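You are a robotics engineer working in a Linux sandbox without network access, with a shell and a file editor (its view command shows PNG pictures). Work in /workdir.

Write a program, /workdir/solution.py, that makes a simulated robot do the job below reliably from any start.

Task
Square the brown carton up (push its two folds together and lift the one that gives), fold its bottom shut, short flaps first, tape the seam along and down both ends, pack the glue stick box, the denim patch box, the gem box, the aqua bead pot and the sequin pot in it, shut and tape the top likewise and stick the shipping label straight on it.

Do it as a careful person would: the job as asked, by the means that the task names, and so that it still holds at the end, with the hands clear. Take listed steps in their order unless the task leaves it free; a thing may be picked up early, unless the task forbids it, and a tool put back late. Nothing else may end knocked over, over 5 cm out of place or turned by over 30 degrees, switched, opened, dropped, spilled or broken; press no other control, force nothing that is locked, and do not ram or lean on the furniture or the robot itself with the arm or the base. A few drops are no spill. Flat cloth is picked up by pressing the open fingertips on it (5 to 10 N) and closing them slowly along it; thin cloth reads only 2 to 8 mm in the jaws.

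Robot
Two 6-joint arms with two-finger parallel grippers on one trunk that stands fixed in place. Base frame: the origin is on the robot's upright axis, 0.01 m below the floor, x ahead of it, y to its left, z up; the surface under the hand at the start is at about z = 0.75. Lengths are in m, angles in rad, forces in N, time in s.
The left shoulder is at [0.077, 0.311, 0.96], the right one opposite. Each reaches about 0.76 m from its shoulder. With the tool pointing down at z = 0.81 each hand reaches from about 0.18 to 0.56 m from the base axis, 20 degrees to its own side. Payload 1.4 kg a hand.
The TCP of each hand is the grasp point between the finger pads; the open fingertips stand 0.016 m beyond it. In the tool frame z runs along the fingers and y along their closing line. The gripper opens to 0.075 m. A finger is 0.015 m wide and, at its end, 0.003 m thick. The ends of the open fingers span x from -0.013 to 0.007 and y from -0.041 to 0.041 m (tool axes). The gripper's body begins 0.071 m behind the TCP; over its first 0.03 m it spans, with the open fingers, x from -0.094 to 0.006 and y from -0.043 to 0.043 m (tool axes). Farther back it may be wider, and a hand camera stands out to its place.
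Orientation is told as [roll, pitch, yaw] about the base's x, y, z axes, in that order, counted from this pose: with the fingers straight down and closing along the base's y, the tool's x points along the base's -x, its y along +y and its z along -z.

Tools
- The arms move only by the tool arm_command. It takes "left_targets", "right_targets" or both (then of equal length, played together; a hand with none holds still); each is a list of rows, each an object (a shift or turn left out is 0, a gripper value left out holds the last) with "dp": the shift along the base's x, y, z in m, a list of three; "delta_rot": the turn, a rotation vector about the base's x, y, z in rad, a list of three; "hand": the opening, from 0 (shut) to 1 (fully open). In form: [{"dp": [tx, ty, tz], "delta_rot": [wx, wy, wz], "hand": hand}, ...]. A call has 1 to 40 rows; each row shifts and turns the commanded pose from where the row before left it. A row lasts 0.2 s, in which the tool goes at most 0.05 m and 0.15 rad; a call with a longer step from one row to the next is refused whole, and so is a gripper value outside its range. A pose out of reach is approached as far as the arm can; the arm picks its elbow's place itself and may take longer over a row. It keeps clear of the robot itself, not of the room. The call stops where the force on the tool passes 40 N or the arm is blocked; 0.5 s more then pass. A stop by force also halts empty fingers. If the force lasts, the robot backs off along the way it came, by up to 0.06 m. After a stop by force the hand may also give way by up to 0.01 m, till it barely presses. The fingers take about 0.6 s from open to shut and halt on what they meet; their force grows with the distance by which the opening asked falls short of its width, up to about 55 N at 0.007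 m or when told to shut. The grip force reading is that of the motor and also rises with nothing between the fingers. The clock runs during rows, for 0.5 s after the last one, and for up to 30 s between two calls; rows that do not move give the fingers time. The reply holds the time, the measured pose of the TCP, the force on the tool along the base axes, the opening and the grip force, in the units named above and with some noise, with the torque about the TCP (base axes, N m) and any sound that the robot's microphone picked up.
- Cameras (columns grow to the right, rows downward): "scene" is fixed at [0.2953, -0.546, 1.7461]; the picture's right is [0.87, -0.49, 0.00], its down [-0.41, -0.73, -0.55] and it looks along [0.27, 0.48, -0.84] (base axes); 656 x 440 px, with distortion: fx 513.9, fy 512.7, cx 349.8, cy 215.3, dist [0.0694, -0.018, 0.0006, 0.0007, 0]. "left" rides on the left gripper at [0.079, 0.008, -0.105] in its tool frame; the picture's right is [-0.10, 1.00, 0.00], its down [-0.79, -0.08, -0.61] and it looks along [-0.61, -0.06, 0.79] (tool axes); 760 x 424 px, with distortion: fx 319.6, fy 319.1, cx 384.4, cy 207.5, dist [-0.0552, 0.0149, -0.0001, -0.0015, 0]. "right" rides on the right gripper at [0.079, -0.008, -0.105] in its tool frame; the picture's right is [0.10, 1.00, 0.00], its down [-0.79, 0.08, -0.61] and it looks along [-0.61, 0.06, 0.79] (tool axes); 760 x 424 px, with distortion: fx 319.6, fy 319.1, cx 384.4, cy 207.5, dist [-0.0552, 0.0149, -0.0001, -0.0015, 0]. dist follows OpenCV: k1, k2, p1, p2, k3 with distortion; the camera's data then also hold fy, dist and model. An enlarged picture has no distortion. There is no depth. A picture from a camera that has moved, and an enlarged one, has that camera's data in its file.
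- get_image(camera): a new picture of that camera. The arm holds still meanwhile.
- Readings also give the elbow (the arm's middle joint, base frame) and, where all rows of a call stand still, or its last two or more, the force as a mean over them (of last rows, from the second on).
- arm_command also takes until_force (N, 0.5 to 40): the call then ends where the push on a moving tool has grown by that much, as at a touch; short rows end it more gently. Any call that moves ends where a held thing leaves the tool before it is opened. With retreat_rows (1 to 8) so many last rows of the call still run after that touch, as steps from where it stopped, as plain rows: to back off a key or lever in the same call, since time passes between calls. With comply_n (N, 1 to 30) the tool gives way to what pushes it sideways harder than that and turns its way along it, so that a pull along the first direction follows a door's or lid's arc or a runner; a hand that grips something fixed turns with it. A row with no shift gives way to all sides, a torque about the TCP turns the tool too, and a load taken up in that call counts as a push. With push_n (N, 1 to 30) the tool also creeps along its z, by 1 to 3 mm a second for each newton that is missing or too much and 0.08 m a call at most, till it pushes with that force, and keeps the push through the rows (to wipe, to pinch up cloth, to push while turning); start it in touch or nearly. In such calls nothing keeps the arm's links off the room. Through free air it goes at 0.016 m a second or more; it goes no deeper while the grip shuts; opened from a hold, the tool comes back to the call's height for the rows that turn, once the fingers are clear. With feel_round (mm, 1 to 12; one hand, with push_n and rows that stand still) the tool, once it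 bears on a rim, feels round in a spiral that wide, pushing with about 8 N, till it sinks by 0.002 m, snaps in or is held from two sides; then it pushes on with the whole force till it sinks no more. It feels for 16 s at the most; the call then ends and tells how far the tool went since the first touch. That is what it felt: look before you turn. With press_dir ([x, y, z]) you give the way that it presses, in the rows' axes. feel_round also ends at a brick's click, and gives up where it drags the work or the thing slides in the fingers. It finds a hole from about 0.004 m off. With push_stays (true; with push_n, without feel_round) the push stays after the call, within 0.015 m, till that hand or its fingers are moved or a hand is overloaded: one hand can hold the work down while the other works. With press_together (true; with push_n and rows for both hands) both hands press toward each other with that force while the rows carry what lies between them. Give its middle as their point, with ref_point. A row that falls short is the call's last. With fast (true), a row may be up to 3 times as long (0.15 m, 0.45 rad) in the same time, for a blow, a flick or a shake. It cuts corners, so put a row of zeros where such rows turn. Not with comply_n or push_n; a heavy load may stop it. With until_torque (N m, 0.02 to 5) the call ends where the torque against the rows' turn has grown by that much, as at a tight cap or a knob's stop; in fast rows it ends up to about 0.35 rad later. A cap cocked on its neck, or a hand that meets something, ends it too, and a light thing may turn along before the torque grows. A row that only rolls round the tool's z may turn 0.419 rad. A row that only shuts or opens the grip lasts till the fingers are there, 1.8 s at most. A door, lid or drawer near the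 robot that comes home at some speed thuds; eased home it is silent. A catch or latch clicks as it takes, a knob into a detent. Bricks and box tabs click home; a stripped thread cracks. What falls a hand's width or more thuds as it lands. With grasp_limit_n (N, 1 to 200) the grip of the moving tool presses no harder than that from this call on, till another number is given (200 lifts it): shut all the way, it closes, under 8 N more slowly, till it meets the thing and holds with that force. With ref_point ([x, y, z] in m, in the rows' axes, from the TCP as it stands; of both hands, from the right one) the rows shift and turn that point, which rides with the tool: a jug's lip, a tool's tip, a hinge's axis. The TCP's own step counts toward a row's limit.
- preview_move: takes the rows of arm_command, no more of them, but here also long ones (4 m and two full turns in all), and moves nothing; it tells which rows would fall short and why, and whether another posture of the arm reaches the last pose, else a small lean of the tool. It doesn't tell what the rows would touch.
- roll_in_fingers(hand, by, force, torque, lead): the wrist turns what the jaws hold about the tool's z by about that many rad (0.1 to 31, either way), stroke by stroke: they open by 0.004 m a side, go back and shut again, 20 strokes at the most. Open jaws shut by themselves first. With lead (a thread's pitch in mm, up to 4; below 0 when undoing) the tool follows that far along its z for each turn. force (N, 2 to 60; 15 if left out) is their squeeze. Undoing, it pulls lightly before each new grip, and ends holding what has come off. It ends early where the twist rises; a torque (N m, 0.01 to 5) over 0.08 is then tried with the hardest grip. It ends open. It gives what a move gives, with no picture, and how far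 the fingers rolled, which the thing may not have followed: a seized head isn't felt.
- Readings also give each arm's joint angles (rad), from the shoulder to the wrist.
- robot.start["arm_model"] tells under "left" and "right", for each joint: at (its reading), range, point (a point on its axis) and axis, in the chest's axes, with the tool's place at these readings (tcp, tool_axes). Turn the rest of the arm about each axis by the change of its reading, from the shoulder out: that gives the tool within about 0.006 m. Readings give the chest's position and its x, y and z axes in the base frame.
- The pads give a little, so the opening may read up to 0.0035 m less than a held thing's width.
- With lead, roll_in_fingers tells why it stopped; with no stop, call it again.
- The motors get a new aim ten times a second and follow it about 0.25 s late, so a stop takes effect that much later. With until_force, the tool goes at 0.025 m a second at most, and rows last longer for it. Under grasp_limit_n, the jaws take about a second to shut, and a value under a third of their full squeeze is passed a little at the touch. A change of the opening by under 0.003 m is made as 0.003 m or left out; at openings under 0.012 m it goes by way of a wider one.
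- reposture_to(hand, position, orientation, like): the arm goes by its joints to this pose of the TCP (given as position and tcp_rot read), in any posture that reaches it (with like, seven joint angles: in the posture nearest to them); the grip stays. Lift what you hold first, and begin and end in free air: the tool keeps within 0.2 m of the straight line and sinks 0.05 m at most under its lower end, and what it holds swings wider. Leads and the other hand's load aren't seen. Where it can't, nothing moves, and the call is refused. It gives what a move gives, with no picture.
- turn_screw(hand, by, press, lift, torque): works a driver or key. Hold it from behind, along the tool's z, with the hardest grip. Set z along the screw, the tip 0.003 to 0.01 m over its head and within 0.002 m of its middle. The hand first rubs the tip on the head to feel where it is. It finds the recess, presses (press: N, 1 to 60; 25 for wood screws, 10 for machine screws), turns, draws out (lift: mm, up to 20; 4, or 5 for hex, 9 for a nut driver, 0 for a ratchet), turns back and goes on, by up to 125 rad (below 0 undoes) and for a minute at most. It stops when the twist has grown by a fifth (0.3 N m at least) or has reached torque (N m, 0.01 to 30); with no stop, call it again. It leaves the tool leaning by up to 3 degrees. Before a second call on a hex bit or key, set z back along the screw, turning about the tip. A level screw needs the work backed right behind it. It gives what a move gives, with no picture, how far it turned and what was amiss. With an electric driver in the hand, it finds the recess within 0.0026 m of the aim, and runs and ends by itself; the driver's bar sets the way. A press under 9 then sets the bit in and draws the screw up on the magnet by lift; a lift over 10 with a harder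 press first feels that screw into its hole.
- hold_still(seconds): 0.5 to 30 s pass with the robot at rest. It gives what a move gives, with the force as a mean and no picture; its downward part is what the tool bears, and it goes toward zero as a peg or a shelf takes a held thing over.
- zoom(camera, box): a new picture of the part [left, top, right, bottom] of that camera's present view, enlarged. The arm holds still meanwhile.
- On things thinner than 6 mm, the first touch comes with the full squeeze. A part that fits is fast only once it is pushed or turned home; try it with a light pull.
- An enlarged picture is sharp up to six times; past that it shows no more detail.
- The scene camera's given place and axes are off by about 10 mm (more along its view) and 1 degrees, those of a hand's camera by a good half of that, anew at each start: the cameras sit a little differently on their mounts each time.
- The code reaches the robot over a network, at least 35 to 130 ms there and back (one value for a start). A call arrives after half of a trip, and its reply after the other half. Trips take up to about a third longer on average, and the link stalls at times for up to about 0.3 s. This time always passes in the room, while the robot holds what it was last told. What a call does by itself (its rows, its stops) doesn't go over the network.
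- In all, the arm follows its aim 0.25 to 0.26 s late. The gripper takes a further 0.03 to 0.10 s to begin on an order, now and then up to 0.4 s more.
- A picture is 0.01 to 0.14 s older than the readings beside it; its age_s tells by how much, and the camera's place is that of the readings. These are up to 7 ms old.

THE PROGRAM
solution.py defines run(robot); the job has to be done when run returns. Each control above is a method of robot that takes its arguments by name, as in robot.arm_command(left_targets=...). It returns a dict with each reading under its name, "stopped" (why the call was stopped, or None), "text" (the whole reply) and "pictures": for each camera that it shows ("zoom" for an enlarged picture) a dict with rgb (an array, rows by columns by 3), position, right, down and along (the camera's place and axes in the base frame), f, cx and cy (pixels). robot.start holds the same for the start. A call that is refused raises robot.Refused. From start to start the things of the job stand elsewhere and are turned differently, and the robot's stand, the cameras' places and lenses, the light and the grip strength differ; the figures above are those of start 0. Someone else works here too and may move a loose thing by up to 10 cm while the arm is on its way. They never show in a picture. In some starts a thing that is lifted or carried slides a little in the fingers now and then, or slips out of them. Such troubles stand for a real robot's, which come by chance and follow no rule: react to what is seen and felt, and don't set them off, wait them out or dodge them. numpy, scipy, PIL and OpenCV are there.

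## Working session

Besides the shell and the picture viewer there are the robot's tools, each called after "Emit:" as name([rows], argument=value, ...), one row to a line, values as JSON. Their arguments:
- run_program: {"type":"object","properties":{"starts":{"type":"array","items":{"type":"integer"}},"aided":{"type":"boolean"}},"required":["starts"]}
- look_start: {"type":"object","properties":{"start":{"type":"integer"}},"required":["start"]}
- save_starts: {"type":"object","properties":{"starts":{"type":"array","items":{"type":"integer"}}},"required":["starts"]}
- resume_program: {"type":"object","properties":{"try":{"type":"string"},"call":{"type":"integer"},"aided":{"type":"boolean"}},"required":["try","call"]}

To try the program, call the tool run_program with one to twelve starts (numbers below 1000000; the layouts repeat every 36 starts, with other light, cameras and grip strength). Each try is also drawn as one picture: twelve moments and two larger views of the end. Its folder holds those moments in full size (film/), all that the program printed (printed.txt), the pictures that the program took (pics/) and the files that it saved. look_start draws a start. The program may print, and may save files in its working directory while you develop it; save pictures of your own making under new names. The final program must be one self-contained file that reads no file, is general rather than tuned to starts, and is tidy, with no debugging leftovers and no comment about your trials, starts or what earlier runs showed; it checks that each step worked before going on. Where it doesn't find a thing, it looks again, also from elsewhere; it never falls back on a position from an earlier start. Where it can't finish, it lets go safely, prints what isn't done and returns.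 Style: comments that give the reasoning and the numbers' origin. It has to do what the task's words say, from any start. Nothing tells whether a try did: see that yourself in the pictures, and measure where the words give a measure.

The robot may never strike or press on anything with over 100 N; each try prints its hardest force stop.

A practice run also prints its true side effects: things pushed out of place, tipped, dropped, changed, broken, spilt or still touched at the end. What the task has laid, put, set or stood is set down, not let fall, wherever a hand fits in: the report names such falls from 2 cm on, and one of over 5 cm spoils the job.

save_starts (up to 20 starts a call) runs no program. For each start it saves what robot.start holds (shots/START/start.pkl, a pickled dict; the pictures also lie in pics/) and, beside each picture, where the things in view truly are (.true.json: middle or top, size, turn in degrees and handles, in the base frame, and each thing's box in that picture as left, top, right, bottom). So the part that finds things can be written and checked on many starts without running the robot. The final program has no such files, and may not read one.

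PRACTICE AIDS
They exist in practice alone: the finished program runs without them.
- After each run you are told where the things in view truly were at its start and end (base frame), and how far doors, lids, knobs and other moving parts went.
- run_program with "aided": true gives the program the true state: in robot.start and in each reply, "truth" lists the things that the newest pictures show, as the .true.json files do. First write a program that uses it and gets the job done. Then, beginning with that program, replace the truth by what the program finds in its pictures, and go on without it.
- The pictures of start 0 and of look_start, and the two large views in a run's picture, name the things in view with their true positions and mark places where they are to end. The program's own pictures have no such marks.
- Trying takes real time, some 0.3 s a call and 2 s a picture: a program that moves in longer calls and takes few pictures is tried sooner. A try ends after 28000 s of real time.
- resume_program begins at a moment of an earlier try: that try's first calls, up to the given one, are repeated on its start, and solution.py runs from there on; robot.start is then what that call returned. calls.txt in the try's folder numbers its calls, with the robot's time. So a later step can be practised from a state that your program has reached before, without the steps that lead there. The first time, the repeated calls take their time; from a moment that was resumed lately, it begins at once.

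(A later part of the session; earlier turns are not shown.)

```bash
cd /workdir && ls runs | tail -15 && grep '^>P\|BUG\|BAD\|GAVE' runs/073_start*/log.txt | cut -c1-220
```

```text
072_start67
072_start69
072_start71
073_start100
073_start101
073_start103
073_start104
073_start106
073_start112
073_start113
073_start117
073_start119
073_start125
073_start130
073_start131
runs/073_start101/log.txt:>P While packing: a move was cut short (stopped in row 5 (left hand): the held thing left the tool; the commanded pose is now the measured one).
runs/073_start103/log.txt:>P While taping the bottom: the tape was not heard to run all the way.
runs/073_start104/log.txt:>P While turning the carton over: the carton fell back.
runs/073_start104/log.txt:>P While packing: the glue stick box has got to where it is hard to reach.
runs/073_start112/log.txt:> #436 C (0.499,-0.114,24) upNone c89 90,90,90,90 -8,0,1,-0 | moved d[ -1   5 -12] r1 c1 f1@6 | seen d[-43 -15  47] r90 c-1 f-1@6 BAD the carton can't be made out
runs/073_start112/log.txt:>P While turning the carton over: the carton can't be made out.
runs/073_start112/log.txt:> #449 C (0.499,-0.114,24) upNone c89 90,90,90,90 -8,0,1,-0 | moved d[ 43  15 -47] r90 c1 f1@6 | seen d[-42  -9  47] r90 c-3 f-1@6 BAD 
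runs/073_start112/log.txt:> #463 C (0.499,-0.114,24) upNone c89 90,90,90,90 -8,0,1,-0 | moved d[ 42   9 -47] r90 c3 f1@6 | seen d[-43  -9  47] r90 c-3 f-1@6 BAD 
runs/073_start112/log.txt:> #477 C (0.499,-0.114,24) upNone c89 90,90,90,90 -8,0,1,-0 | moved d[ 43   9 -47] r90 c3 f1@6 | seen d[-43  -9  47] r90 c-3 f-1@6 BAD 
runs/073_start112/log.txt:> #509 C (0.445,-0.100,-2) up1 c89 90,90,90,90 1,5,-2,10 | moved d[-55   3 -47] r90 c3 f9@4 | seen d[43  3 47] r90 c-3 f-15@4 BAD 
runs/073_start112/log.txt:> #523 C (0.445,-0.100,-2) up1 c89 90,90,90,90 1,5,-2,10 | moved d[-43  -3 -47] r90 c3 f15@4 | seen d[38 -3 47] r90 c0 f-14@7 BAD 
runs/073_start112/log.txt:> #537 C (0.445,-0.100,-3) up1 c89 90,90,90,90 1,5,-2,10 | moved d[-38   3 -47] r90 c-0 f14@7 | seen d[37 -3 47] r90 c1 f-15@7 BAD 
runs/073_start112/log.txt:> #565 C (0.433,-0.091,22) up1 c89 90,90,90,90 1,5,-1,10 | moved d[-27 -11 -48] r90 c-1 f15@7 | seen d[39 13 48] r90 c3 f19@6 BAD 
runs/073_start112/log.txt:> #579 C (0.433,-0.091,22) up1 c89 90,90,90,90 1,5,-1,10 | moved d[-39 -13 -48] r90 c-3 f-19@6 | seen d[39 13 48] r90 c4 f16@6 BAD 
runs/073_start112/log.txt:> #593 C (0.433,-0.091,22) up1 c89 90,90,90,90 1,5,-1,10 | moved d[-39 -13 -48] r90 c-4 f-16@6 | seen d[40 11 48] r90 c4 f-17@7 BAD 
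runs/073_start112/log.txt:> #621 C (0.419,-0.084,17) up1 c89 90,90,90,90 1,5,-1,10 | moved d[-41  -4 -43] r90 c-4 f17@7 | seen d[40  9 48] r90 c4 f-19@7 BAD 
runs/073_start112/log.txt:> #635 C (0.419,-0.084,17) up1 c89 90,90,90,90 1,5,-1,10 | moved d[-40  -9 -48] r90 c-4 f19@7 | seen d[40 10 48] r90 c4 f20@6 BAD 
runs/073_start112/log.txt:> #649 C (0.419,-0.084,17) up1 c89 90,90,90,90 1,5,-1,10 | moved d[-40 -10 -48] r90 c-4 f-20@6 | seen d[40  9 48] r90 c4 f20@6 BAD 
runs/073_start112/log.txt:> #677 C (0.425,-0.088,18) up1 c89 90,90,90,90 1,5,-1,10 | moved d[-35  -8 -43] r90 c-4 f-20@6 | seen d[40  9 48] r90 c4 f-20@7 BAD 
runs/073_start112/log.txt:> #693 C (0.425,-0.088,18) up1 c89 90,90,90,90 1,5,-1,10 | moved d[-40  -9 -48] r90 c-4 f20@7 | seen d[40  9 48] r90 c4 f-20@7 BAD 
runs/073_start112/log.txt:> #707 C (0.425,-0.088,18) up1 c89 90,90,90,90 1,5,-1,10 | moved d[-40  -9 -48] r90 c-4 f20@7 | seen d[40 10 48] r90 c4 f-20@7 BAD 
runs/073_start112/log.txt:> #734 C (0.423,-0.088,18) up1 c89 90,90,90,90 1,5,-1,10 | moved d[-37  -8 -43] r90 c-4 f20@7 | seen d[40  9 48] r90 c4 f-30@7 BAD 
runs/073_start112/log.txt:>P While packing: the carton can't be brought to where the hands reach it.
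runs/073_start112/log.txt:> #747 C (0.423,-0.088,18) up1 c89 90,90,90,90 1,5,-1,10 | moved d[-40  -9 -48] r90 c-4 f30@7 | seen d[40 10 48] r90 c4 f-33@7 BAD 
runs/073_start112/log.txt:> #761 C (0.423,-0.088,18) up1 c89 90,90,90,90 1,5,-1,10 | moved d[-40 -10 -48] r90 c-4 f33@7 | seen d[40 10 48] r90 c4 f-33@7 BAD 
runs/073_start112/log.txt:> #775 C (0.423,-0.088,18) up1 c89 90,90,90,90 1,5,-1,10 | moved d[-40 -10 -48] r90 c-4 f33@7 | seen d[40 10 48] r90 c4 f-32@7 BAD 
runs/073_start112/log.txt:> #801 C (0.467,-0.101,28) up1 c89 90,90,90,90 1,5,-1,10 | moved d[-34 -12 -43] r90 c-5 f32@7 | seen d[37 16 48] r90 c5 f-16@7 BAD 
runs/073_start112/log.txt:> #814 C (0.467,-0.101,28) up1 c89 90,90,90,90 1,5,-1,10 | moved d[-37 -16 -48] r90 c-5 f16@7 | seen d[38 18 48] r90 c5 f-17@7 BAD 
runs/073_start112/log.txt:>P While packing: the carton has got to where it is hard to reach.
runs/073_start112/log.txt:> #827 C (0.467,-0.101,28) up1 c89 90,90,90,90 1,5,-1,10 | moved d[-38 -18 -48] r90 c-5 f17@7 | seen d[37 17 48] r90 c5 f-16@7 BAD 
runs/073_start112/log.txt:> #841 C (0.467,-0.101,28) up1 c89 90,90,90,90 1,5,-1,10 | moved d[-37 -17 -48] r90 c-5 f16@7 | seen d[38 15 48] r90 c5 f-14@7 BAD 
runs/073_start112/log.txt:> #855 C (0.467,-0.101,28) up1 c89 90,90,90,90 1,5,-1,10 | moved d[-38 -15 -48] r90 c-5 f14@7 | seen d[37 15 48] r90 c5 f-16@7 BAD 
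runs/073_start112/log.txt:> #881 C (0.486,-0.108,32) up1 c89 90,90,90,90 1,5,-1,10 | moved d[-37 -15 -35] r90 c-5 f16@7 | seen d[35 19 48] r90 c5 f-12@7 BAD 
runs/073_start112/log.txt:> #892 C (0.485,-0.107,32) up1 c89 90,90,90,90 1,5,-1,10 | moved d[-35 -19 -48] r90 c-5 f12@7 | seen d[35 20 48] r90 c5 f12@6 BAD 
runs/073_start112/log.txt:> #903 C (0.485,-0.108,32) up1 c89 90,90,90,90 1,5,-1,10 | moved d[-35 -20 -48] r90 c-5 f-12@6 | seen d[34 21 49] r90 c4 f-13@7 BAD 
runs/073_start112/log.txt:>P While packing: the jaws missed the flap.
runs/073_start112/log.txt:> #930 C (0.514,-0.094,24) up1 c89 90,90,90,90 1,5,-1,10 | moved d[ -5  -7 -48] r90 c-4 f13@7 | seen d[34 19 50] r90 c1 f-15@7 BAD 
runs/073_start112/log.txt:> #951 C (0.527,-0.089,23) up1 c89 90,90,90,90 1,5,-1,10 | moved d[-21 -15 -49] r90 c-1 f15@7 | seen d[24 24 54] r90 c1 f-15@7 BAD the carton can't be made out
runs/073_start112/log.txt:>P While packing: the carton can't be made out.
runs/073_start112/log.txt:> #975 C (0.527,-0.089,23) up1 c90 90,90,90,90 1,5,-1,10 | moved d[-24 -24 -52] r90 c0 f15@7 | seen d[24 24 52] r90 c-0 f-15@7 BAD the carton can't be made out
runs/073_start112/log.txt:>P While packing: the carton can't be made out.
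runs/073_start112/log.txt:> #999 C (0.527,-0.089,23) up1 c90 90,90,90,90 1,5,-1,10 | moved d[-24 -24 -52] r90 c0 f15@7 | seen d[24 24 52] r90 c-0 f-15@7 BAD the carton can't be made out
runs/073_start112/log.txt:>P While packing: the carton can't be made out.
runs/073_start112/log.txt:> #1023 C (0.527,-0.089,23) up1 c90 90,90,90,90 1,5,-1,10 | moved d[-24 -24 -52] r90 c0 f15@7 | seen d[24 24 52] r90 c-0 f-15@7 BAD the carton can't be made out
runs/073_start112/log.txt:>P While packing: the carton can't be made out.
runs/073_start112/log.txt:> GAVE UP 7
runs/073_start113/log.txt:> #572 C (0.421,-0.002,38) up1 c92 90,90,90,90 1,-25,1,-25 | moved d[-2 -2  0] r0 c-0 f-1@4 | seen d[0 0 0] r0 c0 f20@4 BAD 
runs/073_start125/log.txt:>P While laying the tape gun ready: a move was cut short (stopped in row 7 (right hand): the held thing left the tool; the commanded pose is now the measured one).
runs/073_start130/log.txt:>P While packing: the glue stick box has got to where it is hard to reach.
runs/073_start130/log.txt:>P While packing: not all things are in the carton.
runs/073_start131/log.txt:>P While taping the bottom: a move was cut short (stopped in row 7 (right hand): the held thing left the tool; the commanded pose is now the measured one).
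runs/073_start131/log.txt:>P While taping the bottom: the tape was not heard to run all the way.
runs/073_start131/log.txt:>P While taping the bottom: the tape gun is no longer in the right hand.
runs/073_start131/log.txt:>P While taping the bottom: there is no way to take the tape gun.
runs/073_start131/log.txt:> #673 C (0.438,-0.030,46) up0 c90 90,90,90,90 0,-1,-1,1 | moved d[-5  0  1] r1 c1 f0@7 | seen d[ 5  0 -1] r1 c-1 f-20@0 BAD 
runs/073_start131/log.txt:>P While taping the bottom: there is no way to take the tape gun.
runs/073_start131/log.txt:>P While taping the bottom: there is no way to take the tape gun.
runs/073_start131/log.txt:>P While taping the bottom: there is no way to take the tape gun.
runs/073_start131/log.txt:> GAVE UP 5
```

```bash
cd /workdir && wc -l dev/k*.py && cat dev/k95_main.py
```

```text
   229 dev/k10_base.py
   158 dev/k20_arms.py
   223 dev/k30_plan.py
   112 dev/k40_things.py
   103 dev/k45_calib.py
   240 dev/k50_bench.py
   169 dev/k60_eyes.py
   273 dev/k65_find.py
   346 dev/k70_carton.py
   149 dev/k75_flaps.py
   184 dev/k80_tape.py
   168 dev/k85_pack.py
   164 dev/k90_label.py
   126 dev/k95_main.py
  2644 total


# ----------------------------------------------------------------------------
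# The job
# ----------------------------------------------------------------------------
def taping_wish(x, y, yaw):
    """The left hand fits beside the gun only with the seam at a slant, which grows with the carton's place to the left."""
    return ((x - 0.445) / 0.03) ** 2 + ((y + 0.05) / 0.06) ** 2 + ((yaw - 54 - 120 * y) / 7) ** 2


def rate_closing(bench):
    folded = bench.carton.sheared(np.pi / 2).changed(flaps={(bench.carton.up, SHORT_WALLS): 85 * DEG})
    return rate_taping(bench.supposing(carton=folded)) + plan_tuck(bench.supposing(carton=folded))[0]


def fold_short_flaps(bench, end):
    if bench.carton.up is None:
        square_up(bench)
    bring_carton(bench, end, lambda there: plan_fold(there, 125 * DEG)[0] + rate_closing(there), taping_wish)
    # One that is more than some 15 degrees short of level jams the long flaps.
    for depth, enough in ((125, 77), (130, 77), (130, 74), (None, 72)):
        if bench.carton.flaps[end, SHORT_WALLS].min() > enough * DEG:
            return
        require(depth, "a short flap springs back")
        if plan_fold(bench, depth * DEG)[0] > 3:
            bring_carton(bench, end, lambda there: plan_fold(there, depth * DEG)[0], wish_to_stay(bench))
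        was_jammed = depth > 125 and bench.carton.flaps[end, SHORT_WALLS].min() < 45 * DEG
        if bench.carton.flaps[end, LONG_WALLS].max() > (1 if was_jammed else 7) * DEG and bench.carton.flaps[end, SHORT_WALLS].min() < 15 * DEG:
            bend_flaps(bench, [dict(zip(SIDES, LONG_WALLS[::order])) for order in (1, -1)], APART)
        # Pushed by fingertips, the open tube would shear until its short flaps stand between the long ones.
        for wall in SHORT_WALLS if end == BOTTOM else ():
            if bench.carton.flaps[end, wall] < 15 * DEG:
                bend_flaps(bench, [{side: wall} for side in SIDES], INWARD)
        fold_pair(bench, depth * DEG)


def shut_long_flaps(bench, end):
    if bench.carton.flaps[end, LONG_WALLS].max() < 20 * DEG and bench.carton.flaps[end, SHORT_WALLS].min() < 72 * DEG:
        fold_short_flaps(bench, end)
    bring_carton(bench, end, rate_closing, taping_wish)
    for wall in LONG_WALLS:
        if (angle := bench.carton.flaps[end, wall] / DEG) < -15:
            bend_flaps(bench, [{side: wall} for side in SIDES], (*np.linspace(angle, 25, 4)[1:], 0))
    fold_long_flaps(bench)
    require(bench.carton.flaps[end, LONG_WALLS].min() > 40 * DEG, "a long flap stayed up")


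def tape(bench, end):
    if bench.carton.up != end or bench.carton.flaps[end, LONG_WALLS].min() < 40 * DEG:
        shut_long_flaps(bench, end)
    if rate_taping(bench) > 4:
        bring_carton(bench, None, rate_taping, taping_wish)
    tape_seam(bench)


JOB = [("finding the things", survey), ("laying the tape gun ready", park_gun), ("squaring the carton up", square_up),
       ("folding the short bottom flaps", lambda bench: fold_short_flaps(bench, BOTTOM)),
       ("folding the long bottom flaps", lambda bench: shut_long_flaps(bench, BOTTOM)),
       ("taping the bottom", lambda bench: tape(bench, BOTTOM)), ("turning the carton over", roll_over), ("packing", pack),
       ("folding the short top flaps", lambda bench: fold_short_flaps(bench, TOP)),
       ("folding the long top flaps", lambda bench: shut_long_flaps(bench, TOP)),
       ("taping the top", lambda bench: tape(bench, TOP)), ("sticking the label on", stick_label)]
TIDYING = "putting the tape gun back", return_gun
TRIES = 7


@contextlib.contextmanager
def reporting(what):
    """Whatever goes wrong, a failed check, a refusal or a fit without data, the hands still have to be brought to safety."""
    try:
        yield
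    except Exception as trouble:
        print(f"While {what}: {trouble}.")


def back_off(bench):
    """Stop pushing, put back what is held, let go and bring both hands to rest, as far as that goes."""
    arms = bench.arms
    for side in SIDES:
        with reporting("easing off"):
            arms.press({side: ZERO})
        arms.anchor(side)
        with contextlib.suppress(Failed):
            bench.check_hold(side)
    for side in sorted(SIDES, key=lambda side: side in bench.held):
        with reporting("letting go"):
            if not len(bench.load[side]):
                arms.jaws({side: min(arms.opening(side) + 0.03, FULL_OPENING) if arms.opening(side) > 0.001 else 0.01})
            bench.withdraw(side)
        with reporting("backing off"):
            if side in bench.held:
                bench.set_down(side, bench.held[side][2])
            bench.rest(side)


def look_again(bench):
    """After a mishap, see how the carton stands and where anything that was lost has got to."""
    require(not bench.held, "a hand is still full")
    find_carton(bench)
    if GUN not in bench.places:
        find(bench, GUN, *bench.last_ways[GUN])
    for name in set(ITEM_OF) - set(ITEMS):  # one that has tipped over is easily mistaken, and may roll
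        bench.places.pop(name, None)
    if set(ITEMS) - set(map(ITEM_OF.get, bench.places)) - bench.packed:
        take_stock(bench)


def attempt(bench, what, step):
    bench.arms.berth = 0.0
    for again in range(TRIES):
        with reporting(what):
            if again and step is not survey:
                look_again(bench)
            step(bench)
            return True
        back_off(bench)
    return False


def run(robot):
    bench = Bench(robot)
    left_over = list(itertools.dropwhile(lambda step: attempt(bench, *step), JOB))
    if bench.gun_home is not None and not attempt(bench, *TIDYING):
        left_over.append(TIDYING)
    back_off(bench)
    print("Not done: " + ", ".join(what for what, _ in left_over) + "." if left_over else "The carton is packed, taped and labelled.")
```

```bash
cd /workdir && cat dev/X; grep -n '^>' runs/073_start112/log.txt | awk -F'#' '{print}' | sed -n '1,200p' | grep -n -A22 'STEP 6' | cut -c1-200 | head -50
```

```text
#!/bin/bash
# X run start step [step2]: the '>' lines of a step
f=/workdir/runs/$(printf %03d $1)_start$2/log.txt
awk -v a=$3 -v z=${4:-$3} '/^> STEP/{on=($3>=a&&$3<=z)} on' $f | grep -E "${G:-^>}" | sed -E 's/  +/ /g; s/\[ /[/g; s/\| seen.*[0-9] (BAD)?/\1/; s/0\./\./g' | cut -c1-${W:-150}
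24:404:> STEP 6 #398 t=817
25-405:> turn the carton over 3.1
26-441:> #436 C (0.499,-0.114,24) upNone c89 90,90,90,90 -8,0,1,-0 | moved d[ -1   5 -12] r1 c1 f1@6 | seen d[-43 -15  47] r90 c-1 f-1@6 BAD the carton can't be made out
27-442:>P While turning the carton over: the carton can't be made out.
28-454:> #449 C (0.499,-0.114,24) upNone c89 90,90,90,90 -8,0,1,-0 | moved d[ 43  15 -47] r90 c1 f1@6 | seen d[-42  -9  47] r90 c-3 f-1@6 BAD 
29-468:> #463 C (0.499,-0.114,24) upNone c89 90,90,90,90 -8,0,1,-0 | moved d[ 42   9 -47] r90 c3 f1@6 | seen d[-43  -9  47] r90 c-3 f-1@6 BAD 
30-469:> #463 has_moved carton
31-483:> #477 C (0.499,-0.114,24) upNone c89 90,90,90,90 -8,0,1,-0 | moved d[ 43   9 -47] r90 c3 f1@6 | seen d[-43  -9  47] r90 c-3 f-1@6 BAD 
32-484:> #477 has_moved carton
33-516:> #509 C (0.445,-0.100,-2) up1 c89 90,90,90,90 1,5,-2,10 | moved d[-55   3 -47] r90 c3 f9@4 | seen d[43  3 47] r90 c-3 f-15@4 BAD 
34-517:> STEP 7 #509 t=1088
35-534:> #523 C (0.445,-0.100,-2) up1 c89 90,90,90,90 1,5,-2,10 | moved d[-43  -3 -47] r90 c3 f15@4 | seen d[38 -3 47] r90 c0 f-14@7 BAD 
36-535:> #523 has_moved carton
37-553:> #537 C (0.445,-0.100,-3) up1 c89 90,90,90,90 1,5,-2,10 | moved d[-38   3 -47] r90 c-0 f14@7 | seen d[37 -3 47] r90 c1 f-15@7 BAD 
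38-554:> #537 has_moved carton
39-585:> #565 C (0.433,-0.091,22) up1 c89 90,90,90,90 1,5,-1,10 | moved d[-27 -11 -48] r90 c-1 f15@7 | seen d[39 13 48] r90 c3 f19@6 BAD 
40-601:> #579 C (0.433,-0.091,22) up1 c89 90,90,90,90 1,5,-1,10 | moved d[-39 -13 -48] r90 c-3 f-19@6 | seen d[39 13 48] r90 c4 f16@6 BAD 
41-602:> #579 has_moved carton
42-618:> #593 C (0.433,-0.091,22) up1 c89 90,90,90,90 1,5,-1,10 | moved d[-39 -13 -48] r90 c-4 f-16@6 | seen d[40 11 48] r90 c4 f-17@7 BAD 
43-619:> #593 has_moved carton
44-650:> #621 C (0.419,-0.084,17) up1 c89 90,90,90,90 1,5,-1,10 | moved d[-41  -4 -43] r90 c-4 f17@7 | seen d[40  9 48] r90 c4 f-19@7 BAD 
45-667:> #635 C (0.419,-0.084,17) up1 c89 90,90,90,90 1,5,-1,10 | moved d[-40  -9 -48] r90 c-4 f19@7 | seen d[40 10 48] r90 c4 f20@6 BAD 
46-668:> #635 has_moved carton
```

```bash
cd /workdir && cat dev/k40_things.py dev/k60_eyes.py
```

```text
# ----------------------------------------------------------------------------
# The things of the job (sizes in m, as measured in the pictures)
# ----------------------------------------------------------------------------
CARD = 0.0037  # thickness of the board
LONG, SHORT = 0.24, 0.17  # inner lengths of the walls
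FLAP = 0.085
HINGE = vec(0.0505, 0.0468, 0.0505, 0.0468)  # from the walls' middle; the short flaps fold in under the long
FRONT_WALL, RIGHT_WALL, BACK_WALL, LEFT_WALL = range(4)
LONG_WALLS, SHORT_WALLS = (FRONT_WALL, BACK_WALL), (RIGHT_WALL, LEFT_WALL)
BOTTOM, TOP = 0, 1


class Carton:
    """Four walls that shear as a parallelogram, with a flap at each end of each.

    The frame sits in the middle of the front wall's inner face, which is the wall that the flat carton
    lies on: x points to the top end, y to the left wall and z into the carton. `corner` is the angle
    between front and left wall. `flaps[end][wall]` is 0 in line with the wall and pi/2 when shut.
    """

    def __init__(self, pose, corner=2 * DEG, flaps=np.zeros((2, 4))):
        self.pose, self.corner, self.flaps = pose, corner, np.array(flaps, float)

    def changed(self, pose=None, corner=None, flaps=()):
        other = Carton(self.pose if pose is None else pose, self.corner if corner is None else corner, self.flaps)
        for which, angle in dict(flaps).items():
            other.flaps[which] = angle
        return other

    def sheared(self, corner):
        """With another corner angle: about its middle if it stands, else on the wall that it lies on."""
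        other, lowest = self.changed(corner=corner), self.walls().p[:, 2].argmin()
        if self.up is None:
            return other.changed(self.walls()[lowest] @ other.walls()[lowest].inv() @ self.pose)
        return other.changed(self.pose.shifted(self.middle.p - other.middle.p))

    def put(self, middle, height):
        """With its middle over and turned like `middle`, and its lowest point at that height."""
        other = self.changed(middle @ self.middle.inv() @ self.pose)
        return other.changed(other.pose.shifted((height - other.boxes().corners()[..., 2].min()) * EZ))

    def left_to_right(self, walls):
        return dict(zip(SIDES, sorted(walls, key=lambda wall: -self.walls().p[wall, 1])))

    def walls(self):
        """Frames like the carton's own, in the middle of each wall's inner face."""
        side = SHORT * vec(0, -np.cos(self.corner), np.sin(self.corner))
        middles = [ZERO, (side - LONG * EY) / 2, side, (side + LONG * EY) / 2]
        return self.pose @ Pose(middles, rot(-EX, vec(0, self.corner, np.pi, np.pi + self.corner)))

    def flap_frames(self):
        """Frames [end][wall] in the middle of each crease: x along the flap, z out of its inner face."""
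        end = vec(-1, 1)[:, None]
        turn = rot(EZ, vec(np.pi, 0)[:, None]) @ rot(-EY, self.flaps)
        return self.walls() @ Pose(vec(end * HINGE, 0, -CARD / 2), turn)

    def boxes(self):
        """The four walls, the four bottom flaps and the four top flaps."""
        widths = vec(LONG, SHORT, LONG, SHORT) / 2
        walls = Boxes(self.walls() @ Pose(-CARD / 2 * EZ), vec(HINGE, widths, CARD / 2))
        flaps = Boxes(self.flap_frames() @ Pose(FLAP / 2 * EX), np.tile(vec(FLAP / 2, widths - 0.003, CARD / 2), (2, 1)))
        return walls + flaps

    @property
    def middle(self):
        """The carton's axes, at its centre."""
        return Pose(self.walls().p.mean(0), self.pose.R)

    @property
    def is_flat(self):
        return self.corner < 10 * DEG

    @property
    def is_open(self):
        """Whether it stands with its upper long flaps up, so that one can see into it."""
        return self.up is not None and self.flaps[self.up, LONG_WALLS].max() < 25 * DEG

    @property
    def up(self):
        """The end that points up; None if the carton lies on a wall."""
        return None if abs(self.pose.R[2, 0]) < 0.7 else int(self.pose.R[2, 0] > 0)

    @property
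    def lid(self):
        """The middle of the standing carton's upper face: x along the seam to the left, z up."""
        along = self.pose.R[:, 1] * np.sign(self.pose.R[1, 1] - 0.7 * self.pose.R[0, 1])
        return Pose(self.middle.p + (HINGE[0] + CARD / 2) * EZ, axes(EZ, along))


# The tape gun's frame lies on the table under the roll's hub, x along the handle toward the roller.
GUN_HANDLE = Boxes.spanning((-0.188, -0.06, -0.038, -0.016, 0.015, 0.044))
GUN_SHAPE = GUN_HANDLE + Boxes.spanning((-0.054, 0.054, -0.04, 0.04, 0, 0.058), (-0.04, 0.04, -0.054, 0.054, 0, 0.058),
                                        (0.04, 0.119, -0.07, -0.01, 0, 0.058))
ROLLER, ROLLER_RADIUS = vec(0.106, -0.057, 0.029), 0.0125
GUN_WEIGHT, GUN_CENTRE = 3.7, vec(-0.01, -0.012, 0.025)
LABEL_LONG, LABEL_WIDE = 0.114, 0.076
LABEL_CORNERS = vec(*grid((-LABEL_LONG / 2, LABEL_LONG / 2), (-LABEL_WIDE / 2, LABEL_WIDE / 2)), 0)
LABEL_ON_FEEDER = Pose((-0.027, 0, 0.075))  # its near end stands out by 0.024
FEEDER_SHAPE = Boxes.spanning((-0.06, 0.06, -0.059, 0.059, 0, 0.076), (-0.085, -0.06, -0.04, 0.04, 0.072, 0.076))
BOARD_HEIGHT = 0.008
BOARD_SHAPE = Boxes.spanning((-0.15, 0.15, -0.095, 0.095, 0, BOARD_HEIGHT))
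CARTON, GUN, FEEDER, BOARD = "carton", "tape gun", "label feeder", "board"
ITEMS = {"aqua bead pot": (0.048, 0.048, 0.038), "sequin pot": (0.048, 0.048, 0.038), "gem box": (0.07, 0.046, 0.026),
         "denim patch box": (0.1, 0.052, 0.022), "glue stick box": (0.11, 0.042, 0.024)}
# An item that has slipped from the hand may lie in another way, which is then part of its name.
WAYS_TO_LIE = _, UPSIDE_DOWN, ON_ITS_SIDE = "", " (upside down)", " (on its side)"
ITEM_OF = {item + how: item for item in ITEMS for how in WAYS_TO_LIE}
ITEM_SIZES = {item + how: (x, z, y) if how == ON_ITS_SIDE else (x, y, z) for item, (x, y, z) in ITEMS.items() for how in WAYS_TO_LIE}
SHAPES = {GUN: GUN_SHAPE, FEEDER: FEEDER_SHAPE, BOARD: BOARD_SHAPE,
          **{name: Boxes.spanning((-x / 2, x / 2, -y / 2, y / 2, 0, z)) for name, (x, y, z) in ITEM_SIZES.items()}}


# ----------------------------------------------------------------------------
# Finding things: colours tell where a thing roughly is, its outline where exactly
# ----------------------------------------------------------------------------
TABLE_RGB = vec(125, 160, 142)  # every camera is balanced so that the table top looks like this
HIDDEN, MIXED, DARK, WHITE, TABLETOP, GREEN, BROWN, ORANGE, YELLOW, RED, PINK, PURPLE, BLUE = 2 ** np.arange(13)
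# Ranges of hue (degrees), saturation and value.
COLOURS = {DARK: (0, 360, 0, 0.42, 0, 0.45), WHITE: (0, 360, 0, 0.14, 0.55, 9), TABLETOP: (115, 185, 0.12, 0.4, 0.22, 9),
           GREEN: (95, 180, 0.45, 1, 0.12, 9), BROWN: (17, 48, 0.18, 0.68, 0.15, 9), ORANGE: (19, 48, 0.68, 1, 0.15, 9),
           YELLOW: (42, 64, 0.45, 1, 0.3, 9), RED: (349, 376, 0.35, 1, 0.15, 9), PINK: (314, 349, 0.25, 1, 0.2, 9),
           PURPLE: (258, 314, 0.35, 1, 0.12, 9), BLUE: (195, 250, 0.42, 1, 0.12, 9)}
CARDBOARD = BROWN | ORANGE
PLAN_CELL = 0.005


def all_but(colours):
    return ~(colours | MIXED | HIDDEN)


def sample(image, pixels, default):
    """What an image holds at some pixels; `default` outside it."""
    column, row = np.moveaxis(np.rint(np.clip(pixels, -1, image.shape[1::-1])).astype(int), -1, 0)
    return np.pad(image, [(0, 1)] * 2 + [(0, 0)] * (image.ndim - 2), constant_values=default)[row, column]


def white_balance(views, table):
    """Gains for a camera. The table top is the commonest colour among the less red half of what lies on it."""
    spots = vec(*grid(np.arange(0.33, 0.7, 0.025), np.arange(-0.6, 0.6, 0.025)), table)
    rgb = np.vstack([sample(view.rgb, view.project(spots), 0) for view in views])
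    rgb = rgb[rgb.min(1) > 60]
    tint = np.log(rgb[:, ::2] / rgb[:, 1:2])
    alike = length(tint[tint[:, 0] < np.median(tint[:, 0])][::10, None] - tint) < 0.04
    return TABLE_RGB / np.median(rgb[alike[alike.sum(1).argmax()]], 0)


def silhouette(view, parts):
    """The pixels that convex parts cover, each given by its corners."""
    mask = np.zeros(view.rgb.shape[:2], np.uint8)
    for corners in parts:
        ahead = (corners - view.pose.p) @ view.pose.R[:, 2] - 0.02
        i, j = grid(np.flatnonzero(ahead > 0), np.flatnonzero(ahead <= 0))
        cut = corners[i] + (corners[j] - corners[i]) * (ahead[i] / (ahead[i] - ahead[j]))[:, None]
        if ahead.max() > 0:
            cv2.fillConvexPoly(mask, cv2.convexHull(np.int32(8 * view.project(np.vstack([corners[ahead > 0], cut])))), 1, shift=3)
    return mask > 0


def name_colours(view, gain):
    """Give each pixel one of the COLOURS, or HIDDEN where it shows one of the arms."""
    hue, view.saturation, value = cv2.split(cv2.cvtColor(cv2.GaussianBlur(np.float32(view.rgb * gain / 255), (3, 3), 0.6), cv2.COLOR_RGB2HSV))
    view.colours = np.where(value < 0.15, DARK, MIXED)
    for colour, (h0, h1, s0, s1, v0, v1) in COLOURS.items():
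        view.colours[((hue - h0) % 360 <= h1 - h0) & (view.saturation >= s0) & (view.saturation <= s1) & (value >= v0) & (value <= v1)] = colour
    # In a bright picture red is cut off, which turns wood and card pale yellow, and yellow greenish.
    glare = (view.colours == MIXED) & (view.rgb[..., 0] > 245) & (np.abs(hue - 65) < 20) & (view.saturation > 0.14)
    view.colours[glare] = np.where(view.saturation[glare] > 0.45, YELLOW, BROWN)
    own, other = [np.column_stack(arm_balls(side, view.joints[side], view.openings[side])) for side in (view.side, OTHER[view.side])]
    balls, around = np.vstack([own[:2 * len(FINGER_BALLS) + 4], other]), unit(vec(*grid(*[(-1, 0, 1)] * 3)))
    view.colours[silhouette(view, balls[:, None, :3] + 1.25 * balls[:, None, 3:] * around)] = HIDDEN


def colours_beside(view, others):
    """A view's colours, with the boxes `others` blanked out."""
    return np.where(silhouette(view, Boxes(others.pose, others.half + 0.004).corners()), HIDDEN, view.colours)


def agreement(views, colours, points, wanted):
    """From 0 to 1: how far the views, the steep ones most, agree that the points show one of the `wanted` colours."""
    seen = np.array([sample(image, view.project(points), HIDDEN) for view, image in zip(views, colours)])
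    weight = (seen != HIDDEN) * np.array([0.1 + unit(view.pose.p - points)[..., 2] ** 4 for view in views])
    return (weight * (seen & wanted > 0)).sum(0) / (weight.sum(0) + 0.05)


def search(views, pattern, near, reach, turns, others=Boxes()):
    """The pose, shifted from `near` along the table and turned by one of `turns`, at which a pattern matches best.

    A pattern lists groups of points, each with the colours that it should show.
    """
    colours, steps = [colours_beside(view, others) for view in views], np.arange(-reach, reach, PLAN_CELL)
    cells, scores = near.p + vec(steps[:, None], steps, 0), np.zeros((len(pattern), len(turns), len(steps), len(steps)), np.float32)
    for group, (points, wanted) in zip(scores, pattern):
        points = apply(near.R, points)
        size, levels = int(length(points[:, :2]).max() / PLAN_CELL) + 2, np.rint(points[:, 2] / 0.025)
        for level in np.unique(levels):
            layer = points[levels == level]
            shown = np.float32(agreement(views, colours, cells + layer[:, 2].mean() * EZ, wanted))
            for score, turn in zip(group, turns):
                stencil = np.zeros((2 * size + 1,) * 2, np.float32)
                np.add.at(stencil, tuple(size + np.rint(apply(rot(EZ, turn), layer).T[:2] / PLAN_CELL).astype(int)), 1 / len(points))
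                score += cv2.filter2D(shown, -1, stencil, borderType=cv2.BORDER_CONSTANT)
    turn, *cell = np.unravel_index(ndimage.gaussian_filter((scores + 0.05).prod(0), 0.7).argmax(), scores.shape[1:])
    return Pose(cells[tuple(cell)], rot(EZ, turns[turn]) @ near.R)


def outline(view, parts):
    """Points every few pixels along the outline of convex parts, as shares between two corners, and its outward normals."""
    pixels, (count, each, _) = view.project(parts), parts.shape
    hulls = [each * k + cv2.convexHull(np.float32(pixels[k]), returnPoints=False).ravel() for k in range(count)]
    first, second = np.concatenate(hulls), np.concatenate([np.roll(hull, -1) for hull in hulls])
    corners, pixels = parts.reshape(-1, 3), pixels.reshape(-1, 2)
    ahead = (corners - view.pose.p) @ view.pose.R[:, 2] > 0.02
    samples = np.minimum(length(pixels[second] - pixels[first]) / 6 + 0.6, 60).astype(int) * (ahead[first] & ahead[second])
    share = np.concatenate([(np.arange(n) + 0.5) / max(n, 1) for n in samples])[:, None]
    first, second = np.repeat(first, samples), np.repeat(second, samples)
    normal = unit(pixels[second] - pixels[first])[:, ::-1] * (1, -1)
    at = view.project(corners[first] * (1 - share) + corners[second] * share)
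    keep = ~sample(silhouette(view, parts), at[:, None] + normal[:, None] * vec(2, 5)[:, None], True).any(1)
    return first[keep], second[keep], share[keep], at[keep], normal[keep]


def fit_outline(views, model, spread, inside, outside, others=Boxes(), reaches=(20, 12, 7, 4, 4)):
    """The parameters for which the outline of the parts `model(parameters)` runs between `inside` and `outside` colours.

    Each is expected within about its `spread` of zero. Also returns the share of the outline in sight that fits.
    """
    colours, spread = [colours_beside(view, others) for view in views], np.asarray(spread, float)
    x = np.zeros(len(spread))
    for reach in reaches:  # pixels
        parts = np.array([model(x + step) for step in np.vstack([0 * x, 1e-3 * np.diag(spread)])])
        corners, steps = parts.reshape(len(parts), -1, 3), np.arange(-reach - 3, reach + 4)
        slopes, misses = [], []
        for view, image in zip(views, colours):
            first, second, share, at, normal = outline(view, parts[0])
            seen = sample(image, at[:, None] + normal[:, None] * steps[:, None], HIDDEN)
            runs = [np.lib.stride_tricks.sliding_window_view(seen & wanted > 0, 3, 1).sum(-1) for wanted in (inside, outside)]
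            edge = np.where(np.minimum(runs[0][:, :-4], runs[1][:, 4:]) >= 2, runs[0][:, :-4] + runs[1][:, 4:], -9)
            nearest = (edge - np.abs(steps[3:-3]) / reach).argmax(1)[:, None] - reach
            vote = 4.0**edge * (np.abs(steps[3:-3] - nearest) <= 2)
            miss = np.where(edge.max(1) > 0, vote @ steps[3:-3] / vote.sum(1), 1e3)
            moved = dot(view.project(corners[1:, first] * (1 - share) + corners[1:, second] * share) - at, normal)
            in_sight = (seen[:, reach:reach + 7] != HIDDEN).all(1) | (miss < reach)
            slopes.append(1e3 * moved.T[in_sight])
            misses.append(miss[in_sight])
        slope, miss, step = np.vstack(slopes), np.concatenate(misses), 0 * x
        for tolerance in np.geomspace(reach, max(reach / 4, 1.5), 5):
            # Neighbouring points err alike, so about ten of them count as one.
            weighted = slope.T * 0.1 / (1 + ((miss - slope @ step) / tolerance) ** 2) ** 2
            step = np.linalg.solve(weighted @ slope + np.eye(len(x)), weighted @ miss - x / spread)
        x = x + step * spread
    return x, (np.abs(miss - slope @ step) < 3).sum() / (len(miss) + 10)


def fit_place(views, parts, near, inside, outside, others=Boxes(), height=0.0003):
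    """The pose of a rigid thing that stands on a level surface, which is known within `height`, and how well it fits."""
    def place(x):
        return near.shifted(x[:3]).turned(x[3] * EZ)

    x, quality = fit_outline(views, lambda x: place(x) @ parts, (0.02, 0.02, height, 0.2), inside, outside, others)
    return place(x), quality


def ring(radius, z):
    angles = np.arange(24) * 15 * DEG
    return vec(radius * np.cos(angles), radius * np.sin(angles), np.reshape(z, (-1, 1))).reshape(-1, 3)


def border(long, wide, z):
    square = ring(1, 0)[:, :2]
    return vec(*(square / np.abs(square).max(1, keepdims=True) * (long / 2, wide / 2)).T, z)


def patch(long, wide, z):
    return vec(*grid(np.linspace(-long, long, 9) / 2, np.linspace(-wide, wide, 7) / 2), z)


def convex(*parts):
    """Convex parts, with their corners repeated so that all have equally many."""
    return np.array([np.resize(part, (max(map(len, parts)), 3)) for part in parts])
```

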